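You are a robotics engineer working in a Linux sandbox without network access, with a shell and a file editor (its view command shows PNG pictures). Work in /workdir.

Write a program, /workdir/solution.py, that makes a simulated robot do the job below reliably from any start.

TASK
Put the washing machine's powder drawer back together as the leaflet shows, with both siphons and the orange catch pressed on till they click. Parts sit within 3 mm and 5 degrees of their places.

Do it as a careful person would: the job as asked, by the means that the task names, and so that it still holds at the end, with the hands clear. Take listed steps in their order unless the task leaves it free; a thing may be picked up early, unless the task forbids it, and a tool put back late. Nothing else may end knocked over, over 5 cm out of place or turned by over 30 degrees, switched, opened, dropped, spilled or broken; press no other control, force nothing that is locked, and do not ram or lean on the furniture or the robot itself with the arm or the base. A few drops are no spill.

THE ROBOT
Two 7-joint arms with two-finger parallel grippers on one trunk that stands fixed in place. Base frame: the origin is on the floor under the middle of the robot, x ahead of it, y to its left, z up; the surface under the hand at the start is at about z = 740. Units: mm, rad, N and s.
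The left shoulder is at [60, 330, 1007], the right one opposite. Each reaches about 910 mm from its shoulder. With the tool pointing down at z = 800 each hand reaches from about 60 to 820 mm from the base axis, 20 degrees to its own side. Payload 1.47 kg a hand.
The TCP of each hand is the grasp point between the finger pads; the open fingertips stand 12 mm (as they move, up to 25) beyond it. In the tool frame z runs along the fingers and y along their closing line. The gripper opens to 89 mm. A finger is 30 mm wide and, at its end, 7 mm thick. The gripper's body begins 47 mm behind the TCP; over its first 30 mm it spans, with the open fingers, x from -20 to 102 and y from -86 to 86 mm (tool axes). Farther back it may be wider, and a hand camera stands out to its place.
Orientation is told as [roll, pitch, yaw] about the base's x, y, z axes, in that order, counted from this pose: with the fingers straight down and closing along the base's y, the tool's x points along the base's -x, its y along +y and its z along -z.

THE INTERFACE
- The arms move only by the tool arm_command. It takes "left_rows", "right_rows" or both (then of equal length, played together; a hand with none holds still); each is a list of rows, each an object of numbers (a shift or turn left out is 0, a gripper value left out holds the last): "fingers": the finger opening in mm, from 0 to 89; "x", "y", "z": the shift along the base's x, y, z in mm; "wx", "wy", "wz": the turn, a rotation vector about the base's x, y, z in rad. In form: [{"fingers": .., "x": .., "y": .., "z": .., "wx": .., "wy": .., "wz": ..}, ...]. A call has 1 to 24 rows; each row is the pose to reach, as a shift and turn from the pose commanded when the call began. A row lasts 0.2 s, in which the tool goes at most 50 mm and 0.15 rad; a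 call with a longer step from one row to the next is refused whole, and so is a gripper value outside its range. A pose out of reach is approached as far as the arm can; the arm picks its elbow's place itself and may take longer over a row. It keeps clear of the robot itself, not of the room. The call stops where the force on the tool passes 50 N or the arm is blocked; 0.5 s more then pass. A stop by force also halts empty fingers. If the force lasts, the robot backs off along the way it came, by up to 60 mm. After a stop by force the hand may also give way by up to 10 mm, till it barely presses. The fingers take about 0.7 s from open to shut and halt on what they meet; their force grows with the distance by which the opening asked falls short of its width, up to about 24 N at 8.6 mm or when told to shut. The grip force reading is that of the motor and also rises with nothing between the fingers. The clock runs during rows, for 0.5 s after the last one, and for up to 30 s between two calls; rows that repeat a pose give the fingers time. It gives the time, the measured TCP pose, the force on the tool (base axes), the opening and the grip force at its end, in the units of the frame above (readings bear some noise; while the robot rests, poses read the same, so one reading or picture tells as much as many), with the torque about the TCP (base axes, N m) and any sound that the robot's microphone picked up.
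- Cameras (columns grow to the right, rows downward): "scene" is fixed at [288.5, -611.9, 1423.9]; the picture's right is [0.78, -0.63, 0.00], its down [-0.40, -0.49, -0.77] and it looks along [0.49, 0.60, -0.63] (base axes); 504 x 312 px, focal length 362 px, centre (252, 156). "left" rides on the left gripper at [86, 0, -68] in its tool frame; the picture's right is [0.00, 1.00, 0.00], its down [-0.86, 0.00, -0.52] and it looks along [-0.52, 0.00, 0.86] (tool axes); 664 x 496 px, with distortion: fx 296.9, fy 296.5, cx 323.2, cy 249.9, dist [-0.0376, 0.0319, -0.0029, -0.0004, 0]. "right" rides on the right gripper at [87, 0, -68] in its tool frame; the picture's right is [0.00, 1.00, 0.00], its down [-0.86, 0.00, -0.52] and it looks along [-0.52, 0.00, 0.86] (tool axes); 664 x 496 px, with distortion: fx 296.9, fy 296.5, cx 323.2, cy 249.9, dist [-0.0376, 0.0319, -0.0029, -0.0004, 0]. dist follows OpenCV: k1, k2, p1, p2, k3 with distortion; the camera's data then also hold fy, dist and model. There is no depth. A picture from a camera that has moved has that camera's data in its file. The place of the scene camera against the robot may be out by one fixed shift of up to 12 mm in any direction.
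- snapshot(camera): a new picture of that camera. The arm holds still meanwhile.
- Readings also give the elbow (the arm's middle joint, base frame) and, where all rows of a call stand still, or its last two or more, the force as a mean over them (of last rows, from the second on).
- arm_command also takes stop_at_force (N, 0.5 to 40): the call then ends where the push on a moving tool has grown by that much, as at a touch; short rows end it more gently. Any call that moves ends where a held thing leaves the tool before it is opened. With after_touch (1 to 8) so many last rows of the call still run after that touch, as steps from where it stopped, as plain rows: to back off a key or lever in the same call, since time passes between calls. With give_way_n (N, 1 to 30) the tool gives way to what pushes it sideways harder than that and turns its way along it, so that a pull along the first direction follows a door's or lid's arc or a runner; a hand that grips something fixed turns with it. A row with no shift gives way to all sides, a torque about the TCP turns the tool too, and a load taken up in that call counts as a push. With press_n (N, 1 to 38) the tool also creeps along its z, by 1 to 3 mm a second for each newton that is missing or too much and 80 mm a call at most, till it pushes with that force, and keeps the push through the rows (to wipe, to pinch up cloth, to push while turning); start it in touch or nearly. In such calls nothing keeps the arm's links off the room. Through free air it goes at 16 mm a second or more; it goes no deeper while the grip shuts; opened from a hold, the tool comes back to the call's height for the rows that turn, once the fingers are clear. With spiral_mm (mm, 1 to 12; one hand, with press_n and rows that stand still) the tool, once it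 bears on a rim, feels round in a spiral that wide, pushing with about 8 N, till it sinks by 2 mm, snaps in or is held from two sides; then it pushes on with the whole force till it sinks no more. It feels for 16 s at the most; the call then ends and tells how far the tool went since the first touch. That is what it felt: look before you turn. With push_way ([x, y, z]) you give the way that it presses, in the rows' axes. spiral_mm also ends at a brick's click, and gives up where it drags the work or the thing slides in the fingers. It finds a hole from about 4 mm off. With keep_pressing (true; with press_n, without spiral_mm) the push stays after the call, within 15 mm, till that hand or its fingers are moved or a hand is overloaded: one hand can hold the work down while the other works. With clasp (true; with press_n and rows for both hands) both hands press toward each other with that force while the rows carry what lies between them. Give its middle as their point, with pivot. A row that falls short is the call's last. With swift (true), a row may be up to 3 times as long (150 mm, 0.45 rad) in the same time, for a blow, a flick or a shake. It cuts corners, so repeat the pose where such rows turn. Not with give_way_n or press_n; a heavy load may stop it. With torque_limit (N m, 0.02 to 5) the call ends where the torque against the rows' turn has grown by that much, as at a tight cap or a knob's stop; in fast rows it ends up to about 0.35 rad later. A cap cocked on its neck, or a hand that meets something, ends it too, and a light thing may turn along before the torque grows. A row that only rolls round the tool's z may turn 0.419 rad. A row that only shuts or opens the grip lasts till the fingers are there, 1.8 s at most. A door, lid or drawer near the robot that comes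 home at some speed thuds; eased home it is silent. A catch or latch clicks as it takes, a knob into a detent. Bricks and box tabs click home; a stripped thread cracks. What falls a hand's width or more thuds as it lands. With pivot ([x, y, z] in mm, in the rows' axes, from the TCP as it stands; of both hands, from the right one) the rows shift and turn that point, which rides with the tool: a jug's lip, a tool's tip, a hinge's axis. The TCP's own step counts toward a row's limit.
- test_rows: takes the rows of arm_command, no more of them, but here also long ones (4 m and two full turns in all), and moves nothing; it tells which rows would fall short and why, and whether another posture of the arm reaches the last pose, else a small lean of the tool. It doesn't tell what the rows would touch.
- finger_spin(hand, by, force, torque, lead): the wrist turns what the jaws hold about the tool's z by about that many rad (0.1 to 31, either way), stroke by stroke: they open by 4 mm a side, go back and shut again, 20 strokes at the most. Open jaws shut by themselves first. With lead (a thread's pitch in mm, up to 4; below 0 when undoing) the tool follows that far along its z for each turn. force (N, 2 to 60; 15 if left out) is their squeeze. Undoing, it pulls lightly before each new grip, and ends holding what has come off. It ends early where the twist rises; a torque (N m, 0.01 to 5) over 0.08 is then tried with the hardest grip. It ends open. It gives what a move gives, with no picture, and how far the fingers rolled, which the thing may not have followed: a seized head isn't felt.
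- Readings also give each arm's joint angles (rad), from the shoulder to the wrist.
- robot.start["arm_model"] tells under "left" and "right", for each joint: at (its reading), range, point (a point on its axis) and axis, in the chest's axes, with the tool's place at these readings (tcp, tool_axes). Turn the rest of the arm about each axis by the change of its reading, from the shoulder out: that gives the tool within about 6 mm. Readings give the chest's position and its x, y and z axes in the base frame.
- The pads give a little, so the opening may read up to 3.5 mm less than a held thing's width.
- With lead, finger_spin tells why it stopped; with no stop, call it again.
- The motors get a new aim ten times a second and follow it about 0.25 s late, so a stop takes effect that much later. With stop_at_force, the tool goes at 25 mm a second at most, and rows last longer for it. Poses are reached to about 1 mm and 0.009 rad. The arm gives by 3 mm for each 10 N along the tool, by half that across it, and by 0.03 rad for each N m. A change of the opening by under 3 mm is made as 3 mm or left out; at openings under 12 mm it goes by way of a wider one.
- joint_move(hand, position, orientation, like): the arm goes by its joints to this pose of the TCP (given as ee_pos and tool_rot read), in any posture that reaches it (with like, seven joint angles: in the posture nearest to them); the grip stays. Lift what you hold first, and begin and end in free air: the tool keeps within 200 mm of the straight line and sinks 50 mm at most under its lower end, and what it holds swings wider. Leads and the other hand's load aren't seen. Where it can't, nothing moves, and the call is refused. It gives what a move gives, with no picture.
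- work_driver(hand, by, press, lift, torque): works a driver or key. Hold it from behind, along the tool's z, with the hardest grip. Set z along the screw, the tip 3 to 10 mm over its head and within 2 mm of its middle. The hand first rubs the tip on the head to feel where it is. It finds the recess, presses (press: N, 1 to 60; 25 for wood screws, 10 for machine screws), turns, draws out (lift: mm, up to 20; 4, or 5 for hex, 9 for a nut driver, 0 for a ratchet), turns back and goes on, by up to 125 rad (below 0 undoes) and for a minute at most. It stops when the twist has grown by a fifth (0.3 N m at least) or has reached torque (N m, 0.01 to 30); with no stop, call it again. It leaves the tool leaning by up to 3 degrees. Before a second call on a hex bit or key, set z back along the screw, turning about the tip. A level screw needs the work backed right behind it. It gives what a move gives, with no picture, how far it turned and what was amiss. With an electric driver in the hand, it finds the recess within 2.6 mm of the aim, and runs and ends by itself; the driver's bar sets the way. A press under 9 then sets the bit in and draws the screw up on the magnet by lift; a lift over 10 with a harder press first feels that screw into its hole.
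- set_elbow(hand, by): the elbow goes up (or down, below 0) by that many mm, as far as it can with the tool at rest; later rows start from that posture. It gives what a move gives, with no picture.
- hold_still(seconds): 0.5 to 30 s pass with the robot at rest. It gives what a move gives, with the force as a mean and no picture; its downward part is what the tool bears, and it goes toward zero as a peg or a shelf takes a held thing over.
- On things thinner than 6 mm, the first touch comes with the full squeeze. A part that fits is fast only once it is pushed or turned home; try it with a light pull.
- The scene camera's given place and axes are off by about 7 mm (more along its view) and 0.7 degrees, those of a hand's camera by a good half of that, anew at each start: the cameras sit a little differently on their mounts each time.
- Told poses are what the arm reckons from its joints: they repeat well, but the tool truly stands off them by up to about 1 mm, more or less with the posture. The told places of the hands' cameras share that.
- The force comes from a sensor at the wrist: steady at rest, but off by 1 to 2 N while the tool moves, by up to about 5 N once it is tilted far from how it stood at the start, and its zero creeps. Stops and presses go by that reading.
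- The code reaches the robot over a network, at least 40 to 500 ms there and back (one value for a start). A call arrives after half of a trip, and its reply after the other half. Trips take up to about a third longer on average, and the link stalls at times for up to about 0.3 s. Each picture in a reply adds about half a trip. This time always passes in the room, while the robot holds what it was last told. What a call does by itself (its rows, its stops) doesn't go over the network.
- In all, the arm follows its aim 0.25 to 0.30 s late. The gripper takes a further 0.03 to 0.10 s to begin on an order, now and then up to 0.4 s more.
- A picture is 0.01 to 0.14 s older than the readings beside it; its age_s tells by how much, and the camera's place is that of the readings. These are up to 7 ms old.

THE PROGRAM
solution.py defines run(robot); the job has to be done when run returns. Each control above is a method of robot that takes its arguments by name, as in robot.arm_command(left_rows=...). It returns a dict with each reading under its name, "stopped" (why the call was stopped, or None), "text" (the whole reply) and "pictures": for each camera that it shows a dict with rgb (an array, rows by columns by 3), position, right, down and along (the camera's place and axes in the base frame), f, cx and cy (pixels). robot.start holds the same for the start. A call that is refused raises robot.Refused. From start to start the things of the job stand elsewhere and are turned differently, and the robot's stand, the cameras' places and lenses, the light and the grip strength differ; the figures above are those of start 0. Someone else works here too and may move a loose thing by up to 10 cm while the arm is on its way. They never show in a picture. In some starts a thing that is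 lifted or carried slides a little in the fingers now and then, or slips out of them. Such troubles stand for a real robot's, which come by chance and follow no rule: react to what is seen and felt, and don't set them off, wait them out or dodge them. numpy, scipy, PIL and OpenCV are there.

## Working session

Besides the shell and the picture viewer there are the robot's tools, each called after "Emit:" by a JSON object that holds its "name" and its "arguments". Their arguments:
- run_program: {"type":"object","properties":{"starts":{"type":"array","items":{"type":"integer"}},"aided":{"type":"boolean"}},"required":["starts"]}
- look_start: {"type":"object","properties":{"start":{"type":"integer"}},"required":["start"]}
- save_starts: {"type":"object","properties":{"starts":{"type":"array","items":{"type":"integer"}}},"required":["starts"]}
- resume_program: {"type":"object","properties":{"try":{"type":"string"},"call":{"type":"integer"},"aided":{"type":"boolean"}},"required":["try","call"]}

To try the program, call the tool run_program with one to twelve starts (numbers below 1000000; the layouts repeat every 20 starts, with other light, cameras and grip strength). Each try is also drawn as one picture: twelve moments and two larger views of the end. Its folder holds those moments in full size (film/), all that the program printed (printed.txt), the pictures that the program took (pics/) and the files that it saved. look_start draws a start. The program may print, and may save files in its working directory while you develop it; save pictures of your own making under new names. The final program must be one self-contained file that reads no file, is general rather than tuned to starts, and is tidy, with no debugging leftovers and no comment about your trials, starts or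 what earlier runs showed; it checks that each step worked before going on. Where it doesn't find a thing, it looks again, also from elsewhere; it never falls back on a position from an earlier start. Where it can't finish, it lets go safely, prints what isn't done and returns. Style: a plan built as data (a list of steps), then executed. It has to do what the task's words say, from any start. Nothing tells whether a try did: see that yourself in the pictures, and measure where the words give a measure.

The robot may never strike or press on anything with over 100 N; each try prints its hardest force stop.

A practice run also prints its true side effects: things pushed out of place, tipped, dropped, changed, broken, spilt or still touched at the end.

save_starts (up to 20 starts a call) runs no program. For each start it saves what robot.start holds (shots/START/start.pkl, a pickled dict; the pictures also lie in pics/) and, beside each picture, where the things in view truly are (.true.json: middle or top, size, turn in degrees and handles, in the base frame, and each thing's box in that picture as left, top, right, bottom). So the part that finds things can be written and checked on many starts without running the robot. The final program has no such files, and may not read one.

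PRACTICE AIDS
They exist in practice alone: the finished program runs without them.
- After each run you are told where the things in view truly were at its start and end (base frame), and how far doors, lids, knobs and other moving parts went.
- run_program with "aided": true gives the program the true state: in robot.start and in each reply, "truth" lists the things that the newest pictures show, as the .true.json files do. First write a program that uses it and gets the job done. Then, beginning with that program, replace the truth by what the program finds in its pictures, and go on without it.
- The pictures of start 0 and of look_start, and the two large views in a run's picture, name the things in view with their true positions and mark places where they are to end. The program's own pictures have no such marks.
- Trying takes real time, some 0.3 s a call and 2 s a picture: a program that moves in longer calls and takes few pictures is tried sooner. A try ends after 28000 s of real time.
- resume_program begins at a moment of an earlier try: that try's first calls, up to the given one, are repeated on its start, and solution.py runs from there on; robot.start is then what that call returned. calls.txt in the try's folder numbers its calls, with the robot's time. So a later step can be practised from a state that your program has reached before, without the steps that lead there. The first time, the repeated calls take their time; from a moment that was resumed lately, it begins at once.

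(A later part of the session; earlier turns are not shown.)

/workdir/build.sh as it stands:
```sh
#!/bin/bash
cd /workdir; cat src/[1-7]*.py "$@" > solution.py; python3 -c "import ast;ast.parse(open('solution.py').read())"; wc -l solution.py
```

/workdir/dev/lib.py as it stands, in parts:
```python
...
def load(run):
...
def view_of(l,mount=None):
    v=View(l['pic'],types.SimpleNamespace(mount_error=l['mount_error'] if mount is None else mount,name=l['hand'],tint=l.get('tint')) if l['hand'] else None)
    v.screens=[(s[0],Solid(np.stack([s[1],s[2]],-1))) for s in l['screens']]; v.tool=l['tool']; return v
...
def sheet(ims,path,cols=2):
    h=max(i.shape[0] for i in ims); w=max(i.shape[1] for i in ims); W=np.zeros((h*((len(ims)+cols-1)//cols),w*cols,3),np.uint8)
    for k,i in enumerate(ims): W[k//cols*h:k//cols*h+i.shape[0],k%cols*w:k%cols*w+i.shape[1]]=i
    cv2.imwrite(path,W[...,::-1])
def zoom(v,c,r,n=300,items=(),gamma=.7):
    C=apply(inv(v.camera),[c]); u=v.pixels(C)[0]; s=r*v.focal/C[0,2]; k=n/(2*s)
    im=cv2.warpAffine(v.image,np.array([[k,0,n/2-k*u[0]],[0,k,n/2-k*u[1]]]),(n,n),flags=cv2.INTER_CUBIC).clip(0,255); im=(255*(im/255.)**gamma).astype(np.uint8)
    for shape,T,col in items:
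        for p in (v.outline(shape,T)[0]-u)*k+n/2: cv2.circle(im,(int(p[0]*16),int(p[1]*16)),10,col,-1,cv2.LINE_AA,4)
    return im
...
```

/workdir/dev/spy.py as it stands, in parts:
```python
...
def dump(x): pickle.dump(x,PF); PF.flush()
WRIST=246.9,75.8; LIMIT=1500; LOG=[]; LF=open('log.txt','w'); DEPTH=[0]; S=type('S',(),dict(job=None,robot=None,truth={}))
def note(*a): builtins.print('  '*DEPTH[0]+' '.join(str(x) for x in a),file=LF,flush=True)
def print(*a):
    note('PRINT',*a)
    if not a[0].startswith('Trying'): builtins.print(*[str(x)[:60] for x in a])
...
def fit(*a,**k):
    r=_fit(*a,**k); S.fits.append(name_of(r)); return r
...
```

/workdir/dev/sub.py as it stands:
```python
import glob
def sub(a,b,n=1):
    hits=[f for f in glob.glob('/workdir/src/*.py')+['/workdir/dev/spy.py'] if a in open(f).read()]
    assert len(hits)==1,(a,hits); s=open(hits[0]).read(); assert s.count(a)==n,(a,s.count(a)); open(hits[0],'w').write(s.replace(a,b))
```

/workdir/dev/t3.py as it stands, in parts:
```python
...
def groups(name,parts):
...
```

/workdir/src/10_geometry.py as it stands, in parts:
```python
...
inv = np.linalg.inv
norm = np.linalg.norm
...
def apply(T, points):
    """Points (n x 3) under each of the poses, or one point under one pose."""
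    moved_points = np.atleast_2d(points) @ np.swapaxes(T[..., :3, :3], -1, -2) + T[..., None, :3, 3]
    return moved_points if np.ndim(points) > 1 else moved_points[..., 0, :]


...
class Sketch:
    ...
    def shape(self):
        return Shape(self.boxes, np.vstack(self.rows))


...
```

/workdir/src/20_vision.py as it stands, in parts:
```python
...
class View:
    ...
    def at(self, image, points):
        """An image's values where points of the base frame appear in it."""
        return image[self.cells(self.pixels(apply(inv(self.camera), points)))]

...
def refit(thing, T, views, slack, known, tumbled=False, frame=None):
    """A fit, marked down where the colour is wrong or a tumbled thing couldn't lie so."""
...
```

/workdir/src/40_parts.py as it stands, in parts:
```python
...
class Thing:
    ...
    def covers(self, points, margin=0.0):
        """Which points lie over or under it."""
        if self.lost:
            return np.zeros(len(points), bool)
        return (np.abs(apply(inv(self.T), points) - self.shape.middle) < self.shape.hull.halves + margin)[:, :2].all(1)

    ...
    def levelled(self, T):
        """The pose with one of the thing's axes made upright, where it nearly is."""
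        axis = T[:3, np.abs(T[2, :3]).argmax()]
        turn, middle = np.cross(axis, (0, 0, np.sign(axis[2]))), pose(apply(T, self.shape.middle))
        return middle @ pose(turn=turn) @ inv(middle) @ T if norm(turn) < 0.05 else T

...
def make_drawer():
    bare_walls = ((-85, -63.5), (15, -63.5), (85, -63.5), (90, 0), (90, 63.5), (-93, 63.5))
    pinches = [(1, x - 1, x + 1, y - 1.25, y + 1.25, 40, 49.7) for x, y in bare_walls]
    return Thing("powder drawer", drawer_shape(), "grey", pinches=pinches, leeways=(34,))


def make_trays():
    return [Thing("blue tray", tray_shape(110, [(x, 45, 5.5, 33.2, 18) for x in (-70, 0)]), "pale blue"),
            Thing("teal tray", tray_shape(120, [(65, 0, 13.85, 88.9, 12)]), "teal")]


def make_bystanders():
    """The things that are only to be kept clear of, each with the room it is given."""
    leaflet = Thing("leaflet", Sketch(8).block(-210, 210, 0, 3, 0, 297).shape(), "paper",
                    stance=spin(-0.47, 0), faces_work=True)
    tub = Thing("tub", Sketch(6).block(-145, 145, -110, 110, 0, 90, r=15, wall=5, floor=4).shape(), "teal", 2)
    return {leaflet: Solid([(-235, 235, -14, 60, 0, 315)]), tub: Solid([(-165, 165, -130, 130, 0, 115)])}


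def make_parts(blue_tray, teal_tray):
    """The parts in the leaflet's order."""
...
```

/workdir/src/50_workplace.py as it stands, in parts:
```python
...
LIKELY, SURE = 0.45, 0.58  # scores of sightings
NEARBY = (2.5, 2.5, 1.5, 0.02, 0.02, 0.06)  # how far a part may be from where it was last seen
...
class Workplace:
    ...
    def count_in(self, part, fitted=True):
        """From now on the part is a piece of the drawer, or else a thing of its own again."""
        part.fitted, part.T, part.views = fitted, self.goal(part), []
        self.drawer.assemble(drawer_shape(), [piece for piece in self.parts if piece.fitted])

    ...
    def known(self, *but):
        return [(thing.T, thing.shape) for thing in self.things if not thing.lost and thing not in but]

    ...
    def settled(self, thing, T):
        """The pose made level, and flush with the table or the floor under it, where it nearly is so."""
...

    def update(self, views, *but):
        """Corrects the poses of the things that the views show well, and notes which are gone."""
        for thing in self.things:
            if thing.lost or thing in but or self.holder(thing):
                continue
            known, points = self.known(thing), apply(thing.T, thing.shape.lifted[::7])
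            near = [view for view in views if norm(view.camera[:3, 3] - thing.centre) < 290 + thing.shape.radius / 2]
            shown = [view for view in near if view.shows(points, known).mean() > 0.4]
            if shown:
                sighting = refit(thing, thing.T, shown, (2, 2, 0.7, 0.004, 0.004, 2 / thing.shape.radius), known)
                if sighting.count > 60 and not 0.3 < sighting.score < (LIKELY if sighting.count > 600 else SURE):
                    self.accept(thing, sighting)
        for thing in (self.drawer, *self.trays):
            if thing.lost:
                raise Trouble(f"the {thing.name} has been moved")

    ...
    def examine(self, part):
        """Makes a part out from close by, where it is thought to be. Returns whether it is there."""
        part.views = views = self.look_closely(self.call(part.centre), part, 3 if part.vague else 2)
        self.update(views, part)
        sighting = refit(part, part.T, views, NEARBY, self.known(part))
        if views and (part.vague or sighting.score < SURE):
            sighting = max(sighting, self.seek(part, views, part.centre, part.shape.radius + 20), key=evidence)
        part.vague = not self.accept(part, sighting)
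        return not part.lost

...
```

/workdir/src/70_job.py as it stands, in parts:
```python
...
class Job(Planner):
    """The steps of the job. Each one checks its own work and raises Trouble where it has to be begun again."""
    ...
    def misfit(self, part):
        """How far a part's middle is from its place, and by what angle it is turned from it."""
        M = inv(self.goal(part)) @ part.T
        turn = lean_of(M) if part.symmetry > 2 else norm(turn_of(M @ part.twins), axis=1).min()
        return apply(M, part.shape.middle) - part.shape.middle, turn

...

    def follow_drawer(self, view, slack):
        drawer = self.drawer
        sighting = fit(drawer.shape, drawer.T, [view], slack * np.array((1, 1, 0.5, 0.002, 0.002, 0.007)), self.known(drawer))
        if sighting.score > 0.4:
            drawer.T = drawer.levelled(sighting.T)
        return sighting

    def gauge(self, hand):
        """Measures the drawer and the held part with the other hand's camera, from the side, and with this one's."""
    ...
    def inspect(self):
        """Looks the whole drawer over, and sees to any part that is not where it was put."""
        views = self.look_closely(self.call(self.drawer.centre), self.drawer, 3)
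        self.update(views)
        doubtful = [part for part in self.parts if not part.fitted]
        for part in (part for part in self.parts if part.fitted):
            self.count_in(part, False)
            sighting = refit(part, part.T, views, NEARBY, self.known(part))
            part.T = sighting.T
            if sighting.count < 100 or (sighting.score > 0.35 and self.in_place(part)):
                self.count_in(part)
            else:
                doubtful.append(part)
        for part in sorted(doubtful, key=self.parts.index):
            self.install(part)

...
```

```bash
cd /workdir/dev && python3 - <<'E'
from sub import sub
fd='''    def follow_drawer(self, view, slack):
        drawer = self.drawer
        sighting = fit(drawer.shape, drawer.T, [view], slack * np.array((1, 1, 0.5, 0.002, 0.002, 0.007)), self.known(drawer))
        if sighting.score > 0.4:
            drawer.T = drawer.levelled(sighting.T)
        return sighting

'''
sub(fd,'')
sub('''    def update(self, views, *but):
''',fd+'''    def register(self, views):
        """Follows the drawer through views of it, and corrects their places so that they agree on what is in it."""
        sightings = [self.follow_drawer(view, 2.5) for view in views]
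        self.drawer.T = self.settled(self.drawer, self.drawer.T)
        for view, sighting in zip(views, sightings):
            if sighting.score > LIKELY:
                view.told = self.drawer.T @ inv(sighting.T) @ view.told

    def update(self, views, *but):
''')
sub('''        self.update(views, part)
        sighting = refit(part, part.T, views, NEARBY''','''        if self.drawer.covers([part.centre])[0]:
            self.register(views)
        self.update(views, part)
        sighting = refit(part, part.T, views, NEARBY''')
sub('''        self.update(views)
        doubtful''','''        self.register(views)
        self.update(views)
        doubtful''')
E
cat > reg.py <<'E'
from lib import *
import copy
# the in-drawer examinations of logged runs, with and without registering
for run in sys.argv[1:]:
    L=load(run); groups=[]; out=[]
    for l in L:
        if 'examine' in l['tag'] and 'look_closely' in l['tag']:
            if groups and groups[-1][-1] is prev: groups[-1].append(l)
            else: groups.append([l])
        prev=l
    for g in groups:
        l=g[0]; res=[]
        for reg in (0,1):
            W=Job.__new__(Job); W.hands=[]; W.drawer,W.trays,W.bystanders=make_drawer(),make_trays(),make_bystanders(); W.parts=make_parts(*W.trays)
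            for t in [W.drawer,*W.trays,*W.parts]: t.T=l['things'][t.name]; t.lost=t.name in l['lost']; t.vague=False
            for p in W.parts:
                if p.name in l['fitted']: W.count_in(p)
            p=next((p for p in W.parts if not p.fitted),None)
            if p is None or not W.drawer.covers([p.centre])[0]: break
            vs=[view_of(x) for x in g]
            if reg: W.register(vs)
            W.update(vs,p); s=refit(p,p.T,vs,NEARBY,W.known(p)); p.T=W.settled(p,s.T); res.append((s.score,norm(W.misfit(p)[0][:2]),W.misfit(p)[0][2]))
        if res: out.append(res)
    o=np.array(out); print(run,len(o),'score min/mean',o[...,0].min(0),o[...,0].mean(0),'xy max/mean',o[...,1].max(0),o[...,1].mean(0),'z sd',o[...,2].std(0))
E
python3 reg.py 038_start341 038_start340 038_start348 033_start230 2>&1 | tail; cd ..; ./build.sh dev/spy.py
```

```text
038_start341 8 score min/mean [0.41 0.63] [0.56 0.72] xy max/mean [4.41 1.55] [1.83 0.55] z sd [0.58 0.49]
038_start340 7 score min/mean [0.41 0.62] [0.6  0.68] xy max/mean [3.76 0.65] [1.12 0.29] z sd [0.75 0.47]
038_start348 7 score min/mean [0.48 0.64] [0.64 0.68] xy max/mean [3.13 0.86] [1.19 0.39] z sd [0.41 0.43]
033_start230 7 score min/mean [0.39 0.66] [0.59 0.69] xy max/mean [3.84 0.61] [0.88 0.39] z sd [0.57 0.49]
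2063 solution.py
```

Emit:
{"name": "run_program", "arguments": {"starts": [350,351,352,353,354,355,356,357,358,359]}}

```text
start 350: the program ran to its end; ended at 1038 s after 400 calls; force stops 0; side effects: none; picture: runs/039_start350/film.png
truly, at the start (base frame, mm): powder drawer middle [648.0, -152.0, 769.0], turned 107.0 degrees; liquid gate middle [710.0, 231.0, 775.0], turned -94.0 degrees; lane divider middle [705.0, 161.0, 775.0], turned -94.0 degrees; dosing insert middle [594.0, -407.0, 776.0], turned -91.0 degrees; softener lid middle [698.0, -419.0, 756.0], turned -91.0 degrees; drawer front middle [646.0, -518.0, 780.0], turned -91.0 degrees; softener siphon middle [701.0, 91.0, 763.0], turned -94.0 degrees; bleach siphon middle [610.0, 228.0, 763.0], turned -94.0 degrees; release catch middle [580.0, 124.0, 751.0], turned 138.0 degrees; blue parts tray middle [660.0, 164.0, 749.0], turned -94.0 degrees; teal parts tray middle [648.0, -453.0, 746.0], turned -91.0 degrees
truly, at the end (base frame, mm): powder drawer middle [551.0, -125.0, 769.0], turned -91.0 degrees; liquid gate middle [519.0, -90.0, 775.0], turned -92.0 degrees; lane divider middle [582.0, -117.0, 775.0], turned -91.0 degrees; dosing insert middle [517.0, -214.0, 776.0], turned -91.0 degrees; softener lid middle [582.0, -189.0, 795.0], turned 89.0 degrees; drawer front middle [549.0, -256.0, 778.0], turned -91.0 degrees; softener siphon middle [582.0, -162.0, 767.0], turned -79.0 degrees; bleach siphon middle [584.0, -62.0, 767.0], turned -105.0 degrees; teal parts tray middle [648.0, -453.0, 746.0], turned -91.0 degrees; blue parts tray middle [660.0, 164.0, 749.0], turned -94.0 degrees; yellow t-shirt middle [933.0, -555.0, 776.0], its own corners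 (two of the hem, then the upper outer ends) [[854.0, -560.0, 745.0], [926.0, -552.0, 745.0], [983.0, -654.0, 745.0], [878.0, -479.0, 745.0]], the middle of its top edge [1018.0, -578.0, 749.0], 21% lying open; small washing tub middle [930.0, -565.0, 785.0], turned -90.0 degrees
The drawer is back together.

start 351: the program ran to its end; ended at 898 s after 371 calls; force stops 0; side effects: none; picture: runs/039_start351/film.png
truly, at the start (base frame, mm): powder drawer middle [688.0, -44.0, 769.0], turned -103.0 degrees; liquid gate middle [756.0, 354.0, 775.0], turned -91.0 degrees; lane divider middle [755.0, 284.0, 775.0], turned -91.0 degrees; dosing insert middle [642.0, -318.0, 776.0], turned -84.0 degrees; softener lid middle [748.0, -317.0, 756.0], turned -84.0 degrees; drawer front middle [708.0, -422.0, 780.0], turned -84.0 degrees; softener siphon middle [754.0, 214.0, 763.0], turned -91.0 degrees; bleach siphon middle [656.0, 346.0, 763.0], turned -91.0 degrees; release catch middle [654.0, 246.0, 751.0], turned -91.0 degrees; blue parts tray middle [710.0, 285.0, 749.0], turned -91.0 degrees
truly, at the end (base frame, mm): powder drawer middle [588.0, -20.0, 769.0], turned -90.0 degrees; liquid gate middle [556.0, 15.0, 775.0], turned -91.0 degrees; lane divider middle [619.0, -11.0, 775.0], turned -91.0 degrees; dosing insert middle [556.0, -109.0, 776.0], turned -90.0 degrees; softener lid middle [620.0, -83.0, 795.0], turned 90.0 degrees; drawer front middle [588.0, -152.0, 778.0], turned -90.0 degrees; softener siphon middle [619.0, -56.0, 767.0], turned -101.0 degrees; bleach siphon middle [620.0, 44.0, 767.0], turned -108.0 degrees; release catch middle [589.0, 96.0, 797.0], turned -91.0 degrees; teal parts tray middle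 [701.0, -357.0, 746.0], turned -84.0 degrees; blue parts tray middle [710.0, 284.0, 749.0], turned -91.0 degrees
The drawer is back together.

start 352: the program ran to its end; ended at 843 s after 357 calls; force stops 0; side effects: none; picture: runs/039_start352/film.png
truly, at the start (base frame, mm): powder drawer middle [517.0, 27.0, 769.0], turned 143.0 degrees; liquid gate middle [660.0, 390.0, 775.0], turned -90.0 degrees; lane divider middle [660.0, 320.0, 775.0], turned -90.0 degrees; dosing insert middle [540.0, -245.0, 776.0], turned -90.0 degrees; softener lid middle [645.0, -255.0, 756.0], turned -90.0 degrees; drawer front middle [595.0, -355.0, 780.0], turned -90.0 degrees; softener siphon middle [660.0, 250.0, 763.0], turned -90.0 degrees; bleach siphon middle [560.0, 380.0, 763.0], turned -90.0 degrees; release catch middle [523.0, 323.0, 751.0], turned 9.0 degrees; blue parts tray middle [615.0, 320.0, 749.0], turned -90.0 degrees; teal parts tray middle [595.0, -290.0, 746.0], turned -90.0 degrees; drawer leaflet middle [854.0, 25.0, 873.0], turned -88.0 degrees
truly, at the end (base frame, mm): powder drawer middle [504.0, 23.0, 769.0], turned -90.0 degrees; liquid gate middle [473.0, 56.0, 775.0], turned -90.0 degrees; lane divider middle [536.0, 32.0, 775.0], turned -90.0 degrees; dosing insert middle [474.0, -67.0, 776.0], turned -90.0 degrees; softener lid middle [537.0, -39.0, 795.0], turned -89.0 degrees; drawer front middle [506.0, -109.0, 778.0], turned -90.0 degrees; softener siphon middle [536.0, -13.0, 767.0], turned -106.0 degrees; bleach siphon middle [535.0, 87.0, 767.0], turned -106.0 degrees; release catch middle [503.0, 139.0, 797.0], turned -89.0 degrees; teal parts tray middle [595.0, -290.0, 746.0], turned -90.0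 degrees; blue parts tray middle [615.0, 320.0, 749.0], turned -90.0 degrees; yellow t-shirt middle [883.0, -405.0, 776.0], its own corners (two of the hem, then the upper outer ends) [[804.0, -410.0, 745.0], [876.0, -402.0, 745.0], [933.0, -504.0, 745.0], [828.0, -329.0, 745.0]], the middle of its top edge [967.0, -428.0, 749.0], 21% lying open; small washing tub middle [880.0, -415.0, 785.0], turned -90.0 degrees
The drawer is back together.

start 353: the program ran to its end; ended at 912 s after 381 calls; force stops 0; side effects: none; picture: runs/039_start353/film.png
truly, at the start (base frame, mm): powder drawer middle [618.0, -173.0, 769.0], turned -69.0 degrees; liquid gate middle [700.0, 277.0, 775.0], turned -81.0 degrees; lane divider middle [710.0, 207.0, 775.0], turned -81.0 degrees; dosing insert middle [594.0, -419.0, 776.0], turned -91.0 degrees; softener lid middle [699.0, -431.0, 756.0], turned -91.0 degrees; drawer front middle [647.0, -530.0, 780.0], turned -91.0 degrees; softener siphon middle [721.0, 138.0, 763.0], turned -81.0 degrees; bleach siphon middle [603.0, 252.0, 763.0], turned -81.0 degrees; release catch middle [578.0, 172.0, 751.0], turned -133.0 degrees
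truly, at the end (base frame, mm): powder drawer middle [550.0, -102.0, 769.0], turned -90.0 degrees; liquid gate middle [517.0, -68.0, 775.0], turned -91.0 degrees; lane divider middle [581.0, -94.0, 775.0], turned -91.0 degrees; dosing insert middle [518.0, -192.0, 776.0], turned -90.0 degrees; softener lid middle [581.0, -165.0, 795.0], turned 89.0 degrees; drawer front middle [549.0, -234.0, 778.0], turned -90.0 degrees; softener siphon middle [581.0, -138.0, 767.0], turned -65.0 degrees; teal parts tray middle [649.0, -465.0, 746.0], turned -91.0 degrees; blue parts tray middle [666.0, 201.0, 749.0], turned -81.0 degrees; yellow t-shirt middle [933.0, -555.0, 776.0], its own corners (two of the hem, then the upper outer ends) [[854.0, -560.0, 745.0], [926.0, -552.0, 745.0], [983.0, -654.0, 745.0], [878.0, -479.0, 745.0]], the middle of its top edge [1018.0, -578.0, 749.0], 21% lying open; small washing tub middle [930.0, -565.0, 785.0], turned -90.0 degrees
The drawer is back together.

start 354: the program ran to its end; ended at 833 s after 357 calls; force stops 0; side effects: none; picture: runs/039_start354/film.png
truly, at the start (base frame, mm): powder drawer middle [628.0, 30.0, 769.0], turned -33.0 degrees; liquid gate middle [711.0, 395.0, 775.0], turned -95.0 degrees; lane divider middle [705.0, 325.0, 775.0], turned -95.0 degrees; dosing insert middle [596.0, -219.0, 776.0], turned -103.0 degrees; softener lid middle [696.0, -253.0, 756.0], turned -103.0 degrees; drawer front middle [624.0, -339.0, 780.0], turned -103.0 degrees; softener siphon middle [698.0, 256.0, 763.0], turned -95.0 degrees; bleach siphon middle [611.0, 394.0, 763.0], turned -95.0 degrees; release catch middle [611.0, 345.0, 751.0], turned 61.0 degrees; blue parts tray middle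 [660.0, 329.0, 749.0], turned -95.0 degrees; teal parts tray middle [639.0, -275.0, 746.0], turned -103.0 degrees
truly, at the end (base frame, mm): powder drawer middle [537.0, 40.0, 769.0], turned -92.0 degrees; liquid gate middle [506.0, 76.0, 775.0], turned -92.0 degrees; lane divider middle [569.0, 48.0, 775.0], turned -92.0 degrees; dosing insert middle [502.0, -48.0, 776.0], turned -91.0 degrees; softener lid middle [566.0, -22.0, 795.0], turned -92.0 degrees; drawer front middle [532.0, -91.0, 778.0], turned -92.0 degrees; softener siphon middle [567.0, 3.0, 767.0], turned -103.0 degrees; release catch middle [541.0, 156.0, 797.0], turned 88.0 degrees; teal parts tray middle [639.0, -276.0, 746.0], turned -103.0 degrees; blue parts tray middle [660.0, 330.0, 749.0], turned -95.0 degrees; yellow t-shirt middle [933.0, -405.0, 776.0], its own corners (two of the hem, then the upper outer ends) [[854.0, -410.0, 745.0], [926.0, -402.0, 745.0], [983.0, -504.0, 745.0], [878.0, -329.0, 745.0]], the middle of its top edge [1017.0, -428.0, 749.0], 21% lying open; small washing tub middle [930.0, -415.0, 785.0], turned -90.0 degrees
The drawer is back together.

start 355: the program ran to its end; ended at 984 s after 358 calls; force stops 0; side effects: none; picture: runs/039_start355/film.png
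truly, at the start (base frame, mm): powder drawer middle [568.0, -16.0, 769.0], turned 50.0 degrees; liquid gate middle [660.0, 340.0, 775.0], turned -90.0 degrees; lane divider middle [660.0, 270.0, 775.0], turned -90.0 degrees; dosing insert middle [564.0, -271.0, 776.0], turned -123.0 degrees; softener lid middle [647.0, -336.0, 756.0], turned -123.0 degrees; drawer front middle [551.0, -393.0, 780.0], turned -123.0 degrees; softener siphon middle [660.0, 200.0, 763.0], turned -90.0 degrees; bleach siphon middle [560.0, 330.0, 763.0], turned -90.0 degrees; release catch middle [538.0, 250.0, 751.0], turned 50.0 degrees; teal parts tray middle [586.0, -338.0, 746.0], turned -123.0 degrees; blue parts tray middle [615.0, 270.0, 749.0], turned -90.0 degrees
truly, at the end (base frame, mm): powder drawer middle [417.0, -36.0, 769.0], turned -90.0 degrees; liquid gate middle [386.0, -2.0, 775.0], turned -90.0 degrees; lane divider middle [449.0, -27.0, 775.0], turned -90.0 degrees; dosing insert middle [386.0, -126.0, 776.0], turned -90.0 degrees; softener lid middle [449.0, -99.0, 795.0], turned -90.0 degrees; drawer front middle [418.0, -168.0, 778.0], turned -90.0 degrees; softener siphon middle [449.0, -72.0, 767.0], turned -91.0 degrees; bleach siphon middle [449.0, 28.0, 767.0], turned -109.0 degrees; teal parts tray middle [586.0, -338.0, 746.0], turned -122.0 degrees; blue parts tray middle [615.0, 270.0, 749.0], turned -90.0 degrees; yellow t-shirt middle [883.0, -456.0, 776.0], its own corners (two of the hem, then the upper outer ends) [[804.0, -460.0, 745.0], [876.0, -452.0, 745.0], [932.0, -554.0, 745.0], [828.0, -379.0, 745.0]], the middle of its top edge [967.0, -479.0, 749.0], 21% lying open; small washing tub middle [880.0, -465.0, 785.0], turned -90.0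 degrees
The drawer is back together.

start 356: the program ran to its end; ended at 847 s after 359 calls; force stops 0; side effects: none; picture: runs/039_start356/film.png
truly, at the start (base frame, mm): powder drawer middle [639.0, 15.0, 769.0], turned 97.0 degrees; liquid gate middle [715.0, 396.0, 775.0], turned -92.0 degrees; lane divider middle [712.0, 326.0, 775.0], turned -92.0 degrees; dosing insert middle [590.0, -245.0, 776.0], turned -90.0 degrees; softener lid middle [695.0, -255.0, 756.0], turned -90.0 degrees; drawer front middle [645.0, -355.0, 780.0], turned -90.0 degrees; softener siphon middle [709.0, 256.0, 763.0], turned -92.0 degrees; bleach siphon middle [615.0, 390.0, 763.0], turned -92.0 degrees; release catch middle [610.0, 290.0, 751.0], turned -92.0 degrees
truly, at the end (base frame, mm): powder drawer middle [558.0, 14.0, 769.0], turned -89.0 degrees; liquid gate middle [526.0, 48.0, 775.0], turned -89.0 degrees; lane divider middle [589.0, 24.0, 775.0], turned -89.0 degrees; dosing insert middle [527.0, -75.0, 776.0], turned -89.0 degrees; softener lid middle [591.0, -48.0, 795.0], turned -89.0 degrees; drawer front middle [560.0, -117.0, 778.0], turned -89.0 degrees; softener siphon middle [590.0, -21.0, 767.0], turned -95.0 degrees; teal parts tray middle [645.0, -290.0, 746.0], turned -90.0 degrees; blue parts tray middle [667.0, 327.0, 749.0], turned -92.0 degrees; yellow t-shirt middle [933.0, -406.0, 776.0], its own corners (two of the hem, then the upper outer ends) [[854.0, -410.0, 745.0], [926.0, -402.0, 745.0], [982.0, -504.0, 745.0], [878.0, -329.0, 745.0]], the middle of its top edge [1017.0, -429.0, 749.0], 21% lying open; small washing tub middle [930.0, -415.0, 785.0], turned -90.0 degrees
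The drawer is back together.

start 357: the program ran to its end; ended at 874 s after 374 calls; force stops 0; side effects: none; picture: runs/039_start357/film.png
truly, at the start (base frame, mm): powder drawer middle [522.0, -27.0, 769.0], turned -39.0 degrees; liquid gate middle [666.0, 323.0, 775.0], turned -99.0 degrees; lane divider middle [655.0, 254.0, 775.0], turned -99.0 degrees; dosing insert middle [542.0, -328.0, 776.0], turned -93.0 degrees; softener lid middle [647.0, -342.0, 756.0], turned -93.0 degrees; drawer front middle [592.0, -440.0, 780.0], turned -93.0 degrees; softener siphon middle [644.0, 185.0, 763.0], turned -99.0 degrees; bleach siphon middle [566.0, 329.0, 763.0], turned -99.0 degrees; release catch middle [541.0, 290.0, 751.0], turned 19.0 degrees; blue parts tray middle [610.0, 261.0, 749.0], turned -99.0 degrees; teal parts tray middle [595.0, -375.0, 746.0], turned -93.0 degrees
truly, at the end (base frame, mm): powder drawer middle [507.0, -67.0, 769.0], turned -91.0 degrees; liquid gate middle [476.0, -33.0, 775.0], turned -91.0 degrees; lane divider middle [538.0, -58.0, 775.0], turned -91.0 degrees; dosing insert middle [474.0, -156.0, 776.0], turned -90.0 degrees; softener lid middle [538.0, -130.0, 795.0], turned -90.0 degrees; drawer front middle [506.0, -198.0, 778.0], turned -91.0 degrees; softener siphon middle [538.0, -103.0, 767.0], turned -109.0 degrees; bleach siphon middle [539.0, -3.0, 767.0], turned -135.0 degrees; release catch middle [508.0, 49.0, 797.0], turned -90.0 degrees; teal parts tray middle [594.0, -375.0, 746.0], turned -93.0 degrees; blue parts tray middle [610.0, 261.0, 749.0], turned -99.0 degrees; yellow t-shirt middle [883.0, -455.0, 776.0], its own corners (two of the hem, then the upper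 outer ends) [[804.0, -460.0, 745.0], [876.0, -452.0, 745.0], [933.0, -554.0, 745.0], [828.0, -379.0, 745.0]], the middle of its top edge [967.0, -478.0, 749.0], 21% lying open; small washing tub middle [880.0, -465.0, 785.0], turned -90.0 degrees
The drawer is back together.

start 358: the program ran to its end; ended at 845 s after 356 calls; force stops 0; side effects: none; picture: runs/039_start358/film.png
truly, at the start (base frame, mm): powder drawer middle [521.0, 48.0, 769.0], turned 92.0 degrees; liquid gate middle [660.0, 390.0, 775.0], turned -90.0 degrees; lane divider middle [660.0, 320.0, 775.0], turned -90.0 degrees; dosing insert middle [540.0, -245.0, 776.0], turned -90.0 degrees; softener lid middle [645.0, -255.0, 756.0], turned -90.0 degrees; drawer front middle [595.0, -355.0, 780.0], turned -90.0 degrees; softener siphon middle [660.0, 250.0, 763.0], turned -90.0 degrees; bleach siphon middle [560.0, 380.0, 763.0], turned -90.0 degrees; release catch middle [530.0, 298.0, 751.0], turned 103.0 degrees; blue parts tray middle [615.0, 320.0, 749.0], turned -90.0 degrees; teal parts tray middle [595.0, -290.0, 746.0], turned -90.0 degrees
truly, at the end (base frame, mm): powder drawer middle [510.0, 8.0, 769.0], turned -90.0 degrees; liquid gate middle [479.0, 42.0, 775.0], turned -90.0 degrees; lane divider middle [542.0, 17.0, 775.0], turned -90.0 degrees; dosing insert middle [479.0, -82.0, 776.0], turned -90.0 degrees; softener lid middle [542.0, -53.0, 795.0], turned -90.0 degrees; drawer front middle [511.0, -124.0, 778.0], turned -90.0 degrees; softener siphon middle [542.0, -28.0, 767.0], turned -101.0 degrees; bleach siphon middle [542.0, 72.0, 767.0], turned -106.0 degrees; release catch middle [510.0, 124.0, 797.0], turned 91.0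 degrees; teal parts tray middle [595.0, -290.0, 746.0], turned -90.0 degrees; blue parts tray middle [615.0, 320.0, 749.0], turned -90.0 degrees; yellow t-shirt middle [883.0, -405.0, 776.0], its own corners (two of the hem, then the upper outer ends) [[804.0, -410.0, 745.0], [876.0, -402.0, 745.0], [933.0, -504.0, 745.0], [828.0, -329.0, 745.0]], the middle of its top edge [967.0, -428.0, 749.0], 21% lying open; small washing tub middle [880.0, -415.0, 785.0], turned -90.0 degrees
The drawer is back together.

start 359: the program ran to its end; ended at 924 s after 403 calls; force stops 0; side effects: none; picture: runs/039_start359/film.png
truly, at the start (base frame, mm): powder drawer middle [525.0, -79.0, 769.0], turned 154.0 degrees; liquid gate middle [659.0, 336.0, 775.0], turned -94.0 degrees; lane divider middle [654.0, 266.0, 775.0], turned -94.0 degrees; dosing insert middle [543.0, -315.0, 776.0], turned -88.0 degrees; softener lid middle [648.0, -323.0, 756.0], turned -88.0 degrees; drawer front middle [601.0, -424.0, 780.0], turned -88.0 degrees; softener siphon middle [649.0, 196.0, 763.0], turned -94.0 degrees; bleach siphon middle [559.0, 333.0, 763.0], turned -94.0 degrees; release catch middle [528.0, 292.0, 751.0], turned -161.0 degrees; teal parts tray middle [599.0, -359.0, 746.0], turned -88.0 degrees
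truly, at the end (base frame, mm): powder drawer middle [503.0, -40.0, 769.0], turned -90.0 degrees; liquid gate middle [470.0, -7.0, 775.0], turned -90.0 degrees; lane divider middle [534.0, -32.0, 775.0], turned -90.0 degrees; dosing insert middle [472.0, -130.0, 776.0], turned -90.0 degrees; softener lid middle [535.0, -104.0, 795.0], turned 90.0 degrees; drawer front middle [503.0, -172.0, 778.0], turned -90.0 degrees; softener siphon middle [534.0, -76.0, 767.0], turned -96.0 degrees; bleach siphon middle [534.0, 24.0, 767.0], turned -128.0 degrees; release catch middle [502.0, 76.0, 797.0], turned 90.0 degrees; teal parts tray middle [599.0, -359.0, 746.0], turned -88.0 degrees; blue parts tray middle [609.0, 269.0, 749.0], turned -94.0 degrees; yellow t-shirt middle [883.0, -456.0, 776.0], its own corners (two of the hem, then the upper outer ends) [[804.0, -460.0, 745.0], [876.0, -452.0, 745.0], [932.0, -554.0, 745.0], [828.0, -379.0, 745.0]], the middle of its top edge [967.0, -479.0, 749.0], 21% lying open; small washing tub middle [880.0, -465.0, 785.0], turned -90.0 degrees
The drawer is back together.
```

```bash
cd /workdir && grep -B3 -A7 "REJECT" runs/039_start351/log.txt | sed 's/  */ /g' | cut -c1-110; grep "accept softener siphon" runs/039_start351/log.txt | head -1; cd dev; cat > t351.py <<'E'
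from lib import *
import re
run=sys.argv[1]; name=sys.argv[2]; lo=int(sys.argv[3]); n=int(sys.argv[4])
L=load(run); g=[l for l in L if l['call']>lo][:n]
W=Job.__new__(Job); W.hands=[]; W.drawer,W.trays,W.bystanders=make_drawer(),make_trays(),make_bystanders(); W.parts=make_parts(*W.trays); l=g[0]
for t in [W.drawer,*W.trays,*W.parts]: t.T=l['things'][t.name]; t.lost=t.name in l['lost']; t.vague=False
for p in W.parts:
    if p.name in l['fitted']: W.count_in(p)
p=next(p for p in W.parts if p.name==name); ims=[]; vs=[view_of(x) for x in g]
for x,v in zip(g,vs):
    f=fit(p.shape,p.T,[v],NEARBY,W.known(p)); r=refit(p,p.T,[v],NEARBY,W.known(p)); fill=apply(p.T,p.shape.filling)
    print(x['call'],round(f.score,2),round(r.score,2),f.count,np.median(v.at(v.hues,fill)-v.hand.tint,0),np.median(v.at(v.image,fill),0))
    ims.append(zoom(v,p.centre,p.shape.radius*1.6,260,[(p.shape,f.T,(255,0,0))]))
sheet(ims,'/tmp/a.png',n)
E
python3 t351.py 039_start351 "softener siphon" $(grep -B3 REJECT ../runs/039_start351/log.txt | grep -o "#[0-9]*" | tail -1 | tr -d '#') 5
```

```text
 in_place True [ 0.1 0.2 -0.2] [ 0. -0. -0.6]
install(softener siphon) #133
 examine(softener siphon) #133
 REJECT softener siphon 0.31/233 [752 213 763] lean 0 yaw -9
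 accept softener siphon 0.56/350 [697 282 763] lean 0 yaw -35
 examine(softener siphon) #143
 accept softener siphon 0.55/364 [696 281 763] lean 0 yaw -22
 take(left, softener siphon, grip(w21/37 tip[ 0. 0. 21.] z[-0. -0. -1.] c18)) #149 [0.1 0.6 0.1]
 lift(left, softener siphon) #153 [ 0.2 0.8 -0.2]
 insert(left, softener siphon, <insert 23 grip(w21/37 tip[ 0. 0. 21.] z[-0. -0. -1.] c18) at [611. -56. 748.]>
 drawer by right 0.65/1216 [-0.2 -0.3 0. ] [ 0.1 -0.1 0.7]
accept softener siphon 0.65/411 [753 213 763] lean 0 yaw -7
135 0.06 0.01 120 [-0.24  0.22] [64.26 78.01 91.07]
137 0.14 0.03 114 [-0.23  0.22] [128.06 152.17 175.55]
139 0.01 0.0 135 [-0.23  0.22] [133.68 159.03 183.53]
141 0.14 0.03 93 [-0.22  0.22] [ 75.45  89.82 105.06]
143 0.09 0.02 134 [-0.19  0.2 ] [141.5  161.41 182.95]
```

View /tmp/a.png

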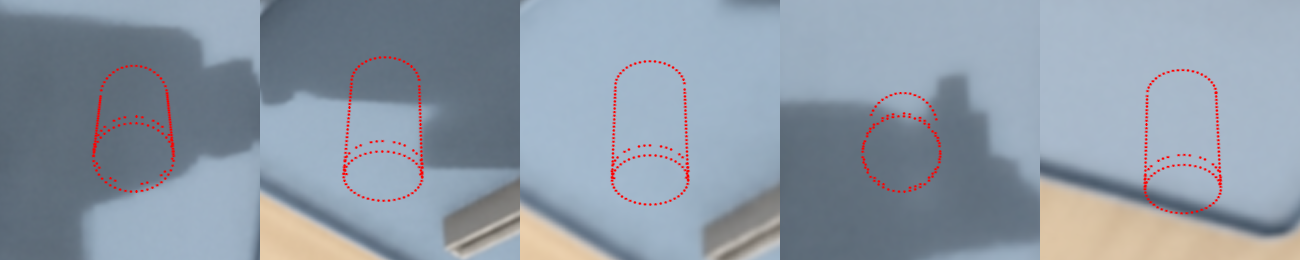

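```bash
cd /workdir/dev && python3 - <<'E'
from sub import sub
sub("except (Trouble, job.robot.Refused) as trouble:","except (Trouble, job.robot.Refused, ValueError) as trouble:")
E
cd .. && ./build.sh && cp solution.py keep/v5.py && ./build.sh dev/spy.py dev/drop.py && sed -i 's/LIMIT=1500/LIMIT=2500/' solution.py
```

```text
1975 solution.py
2088 solution.py
```

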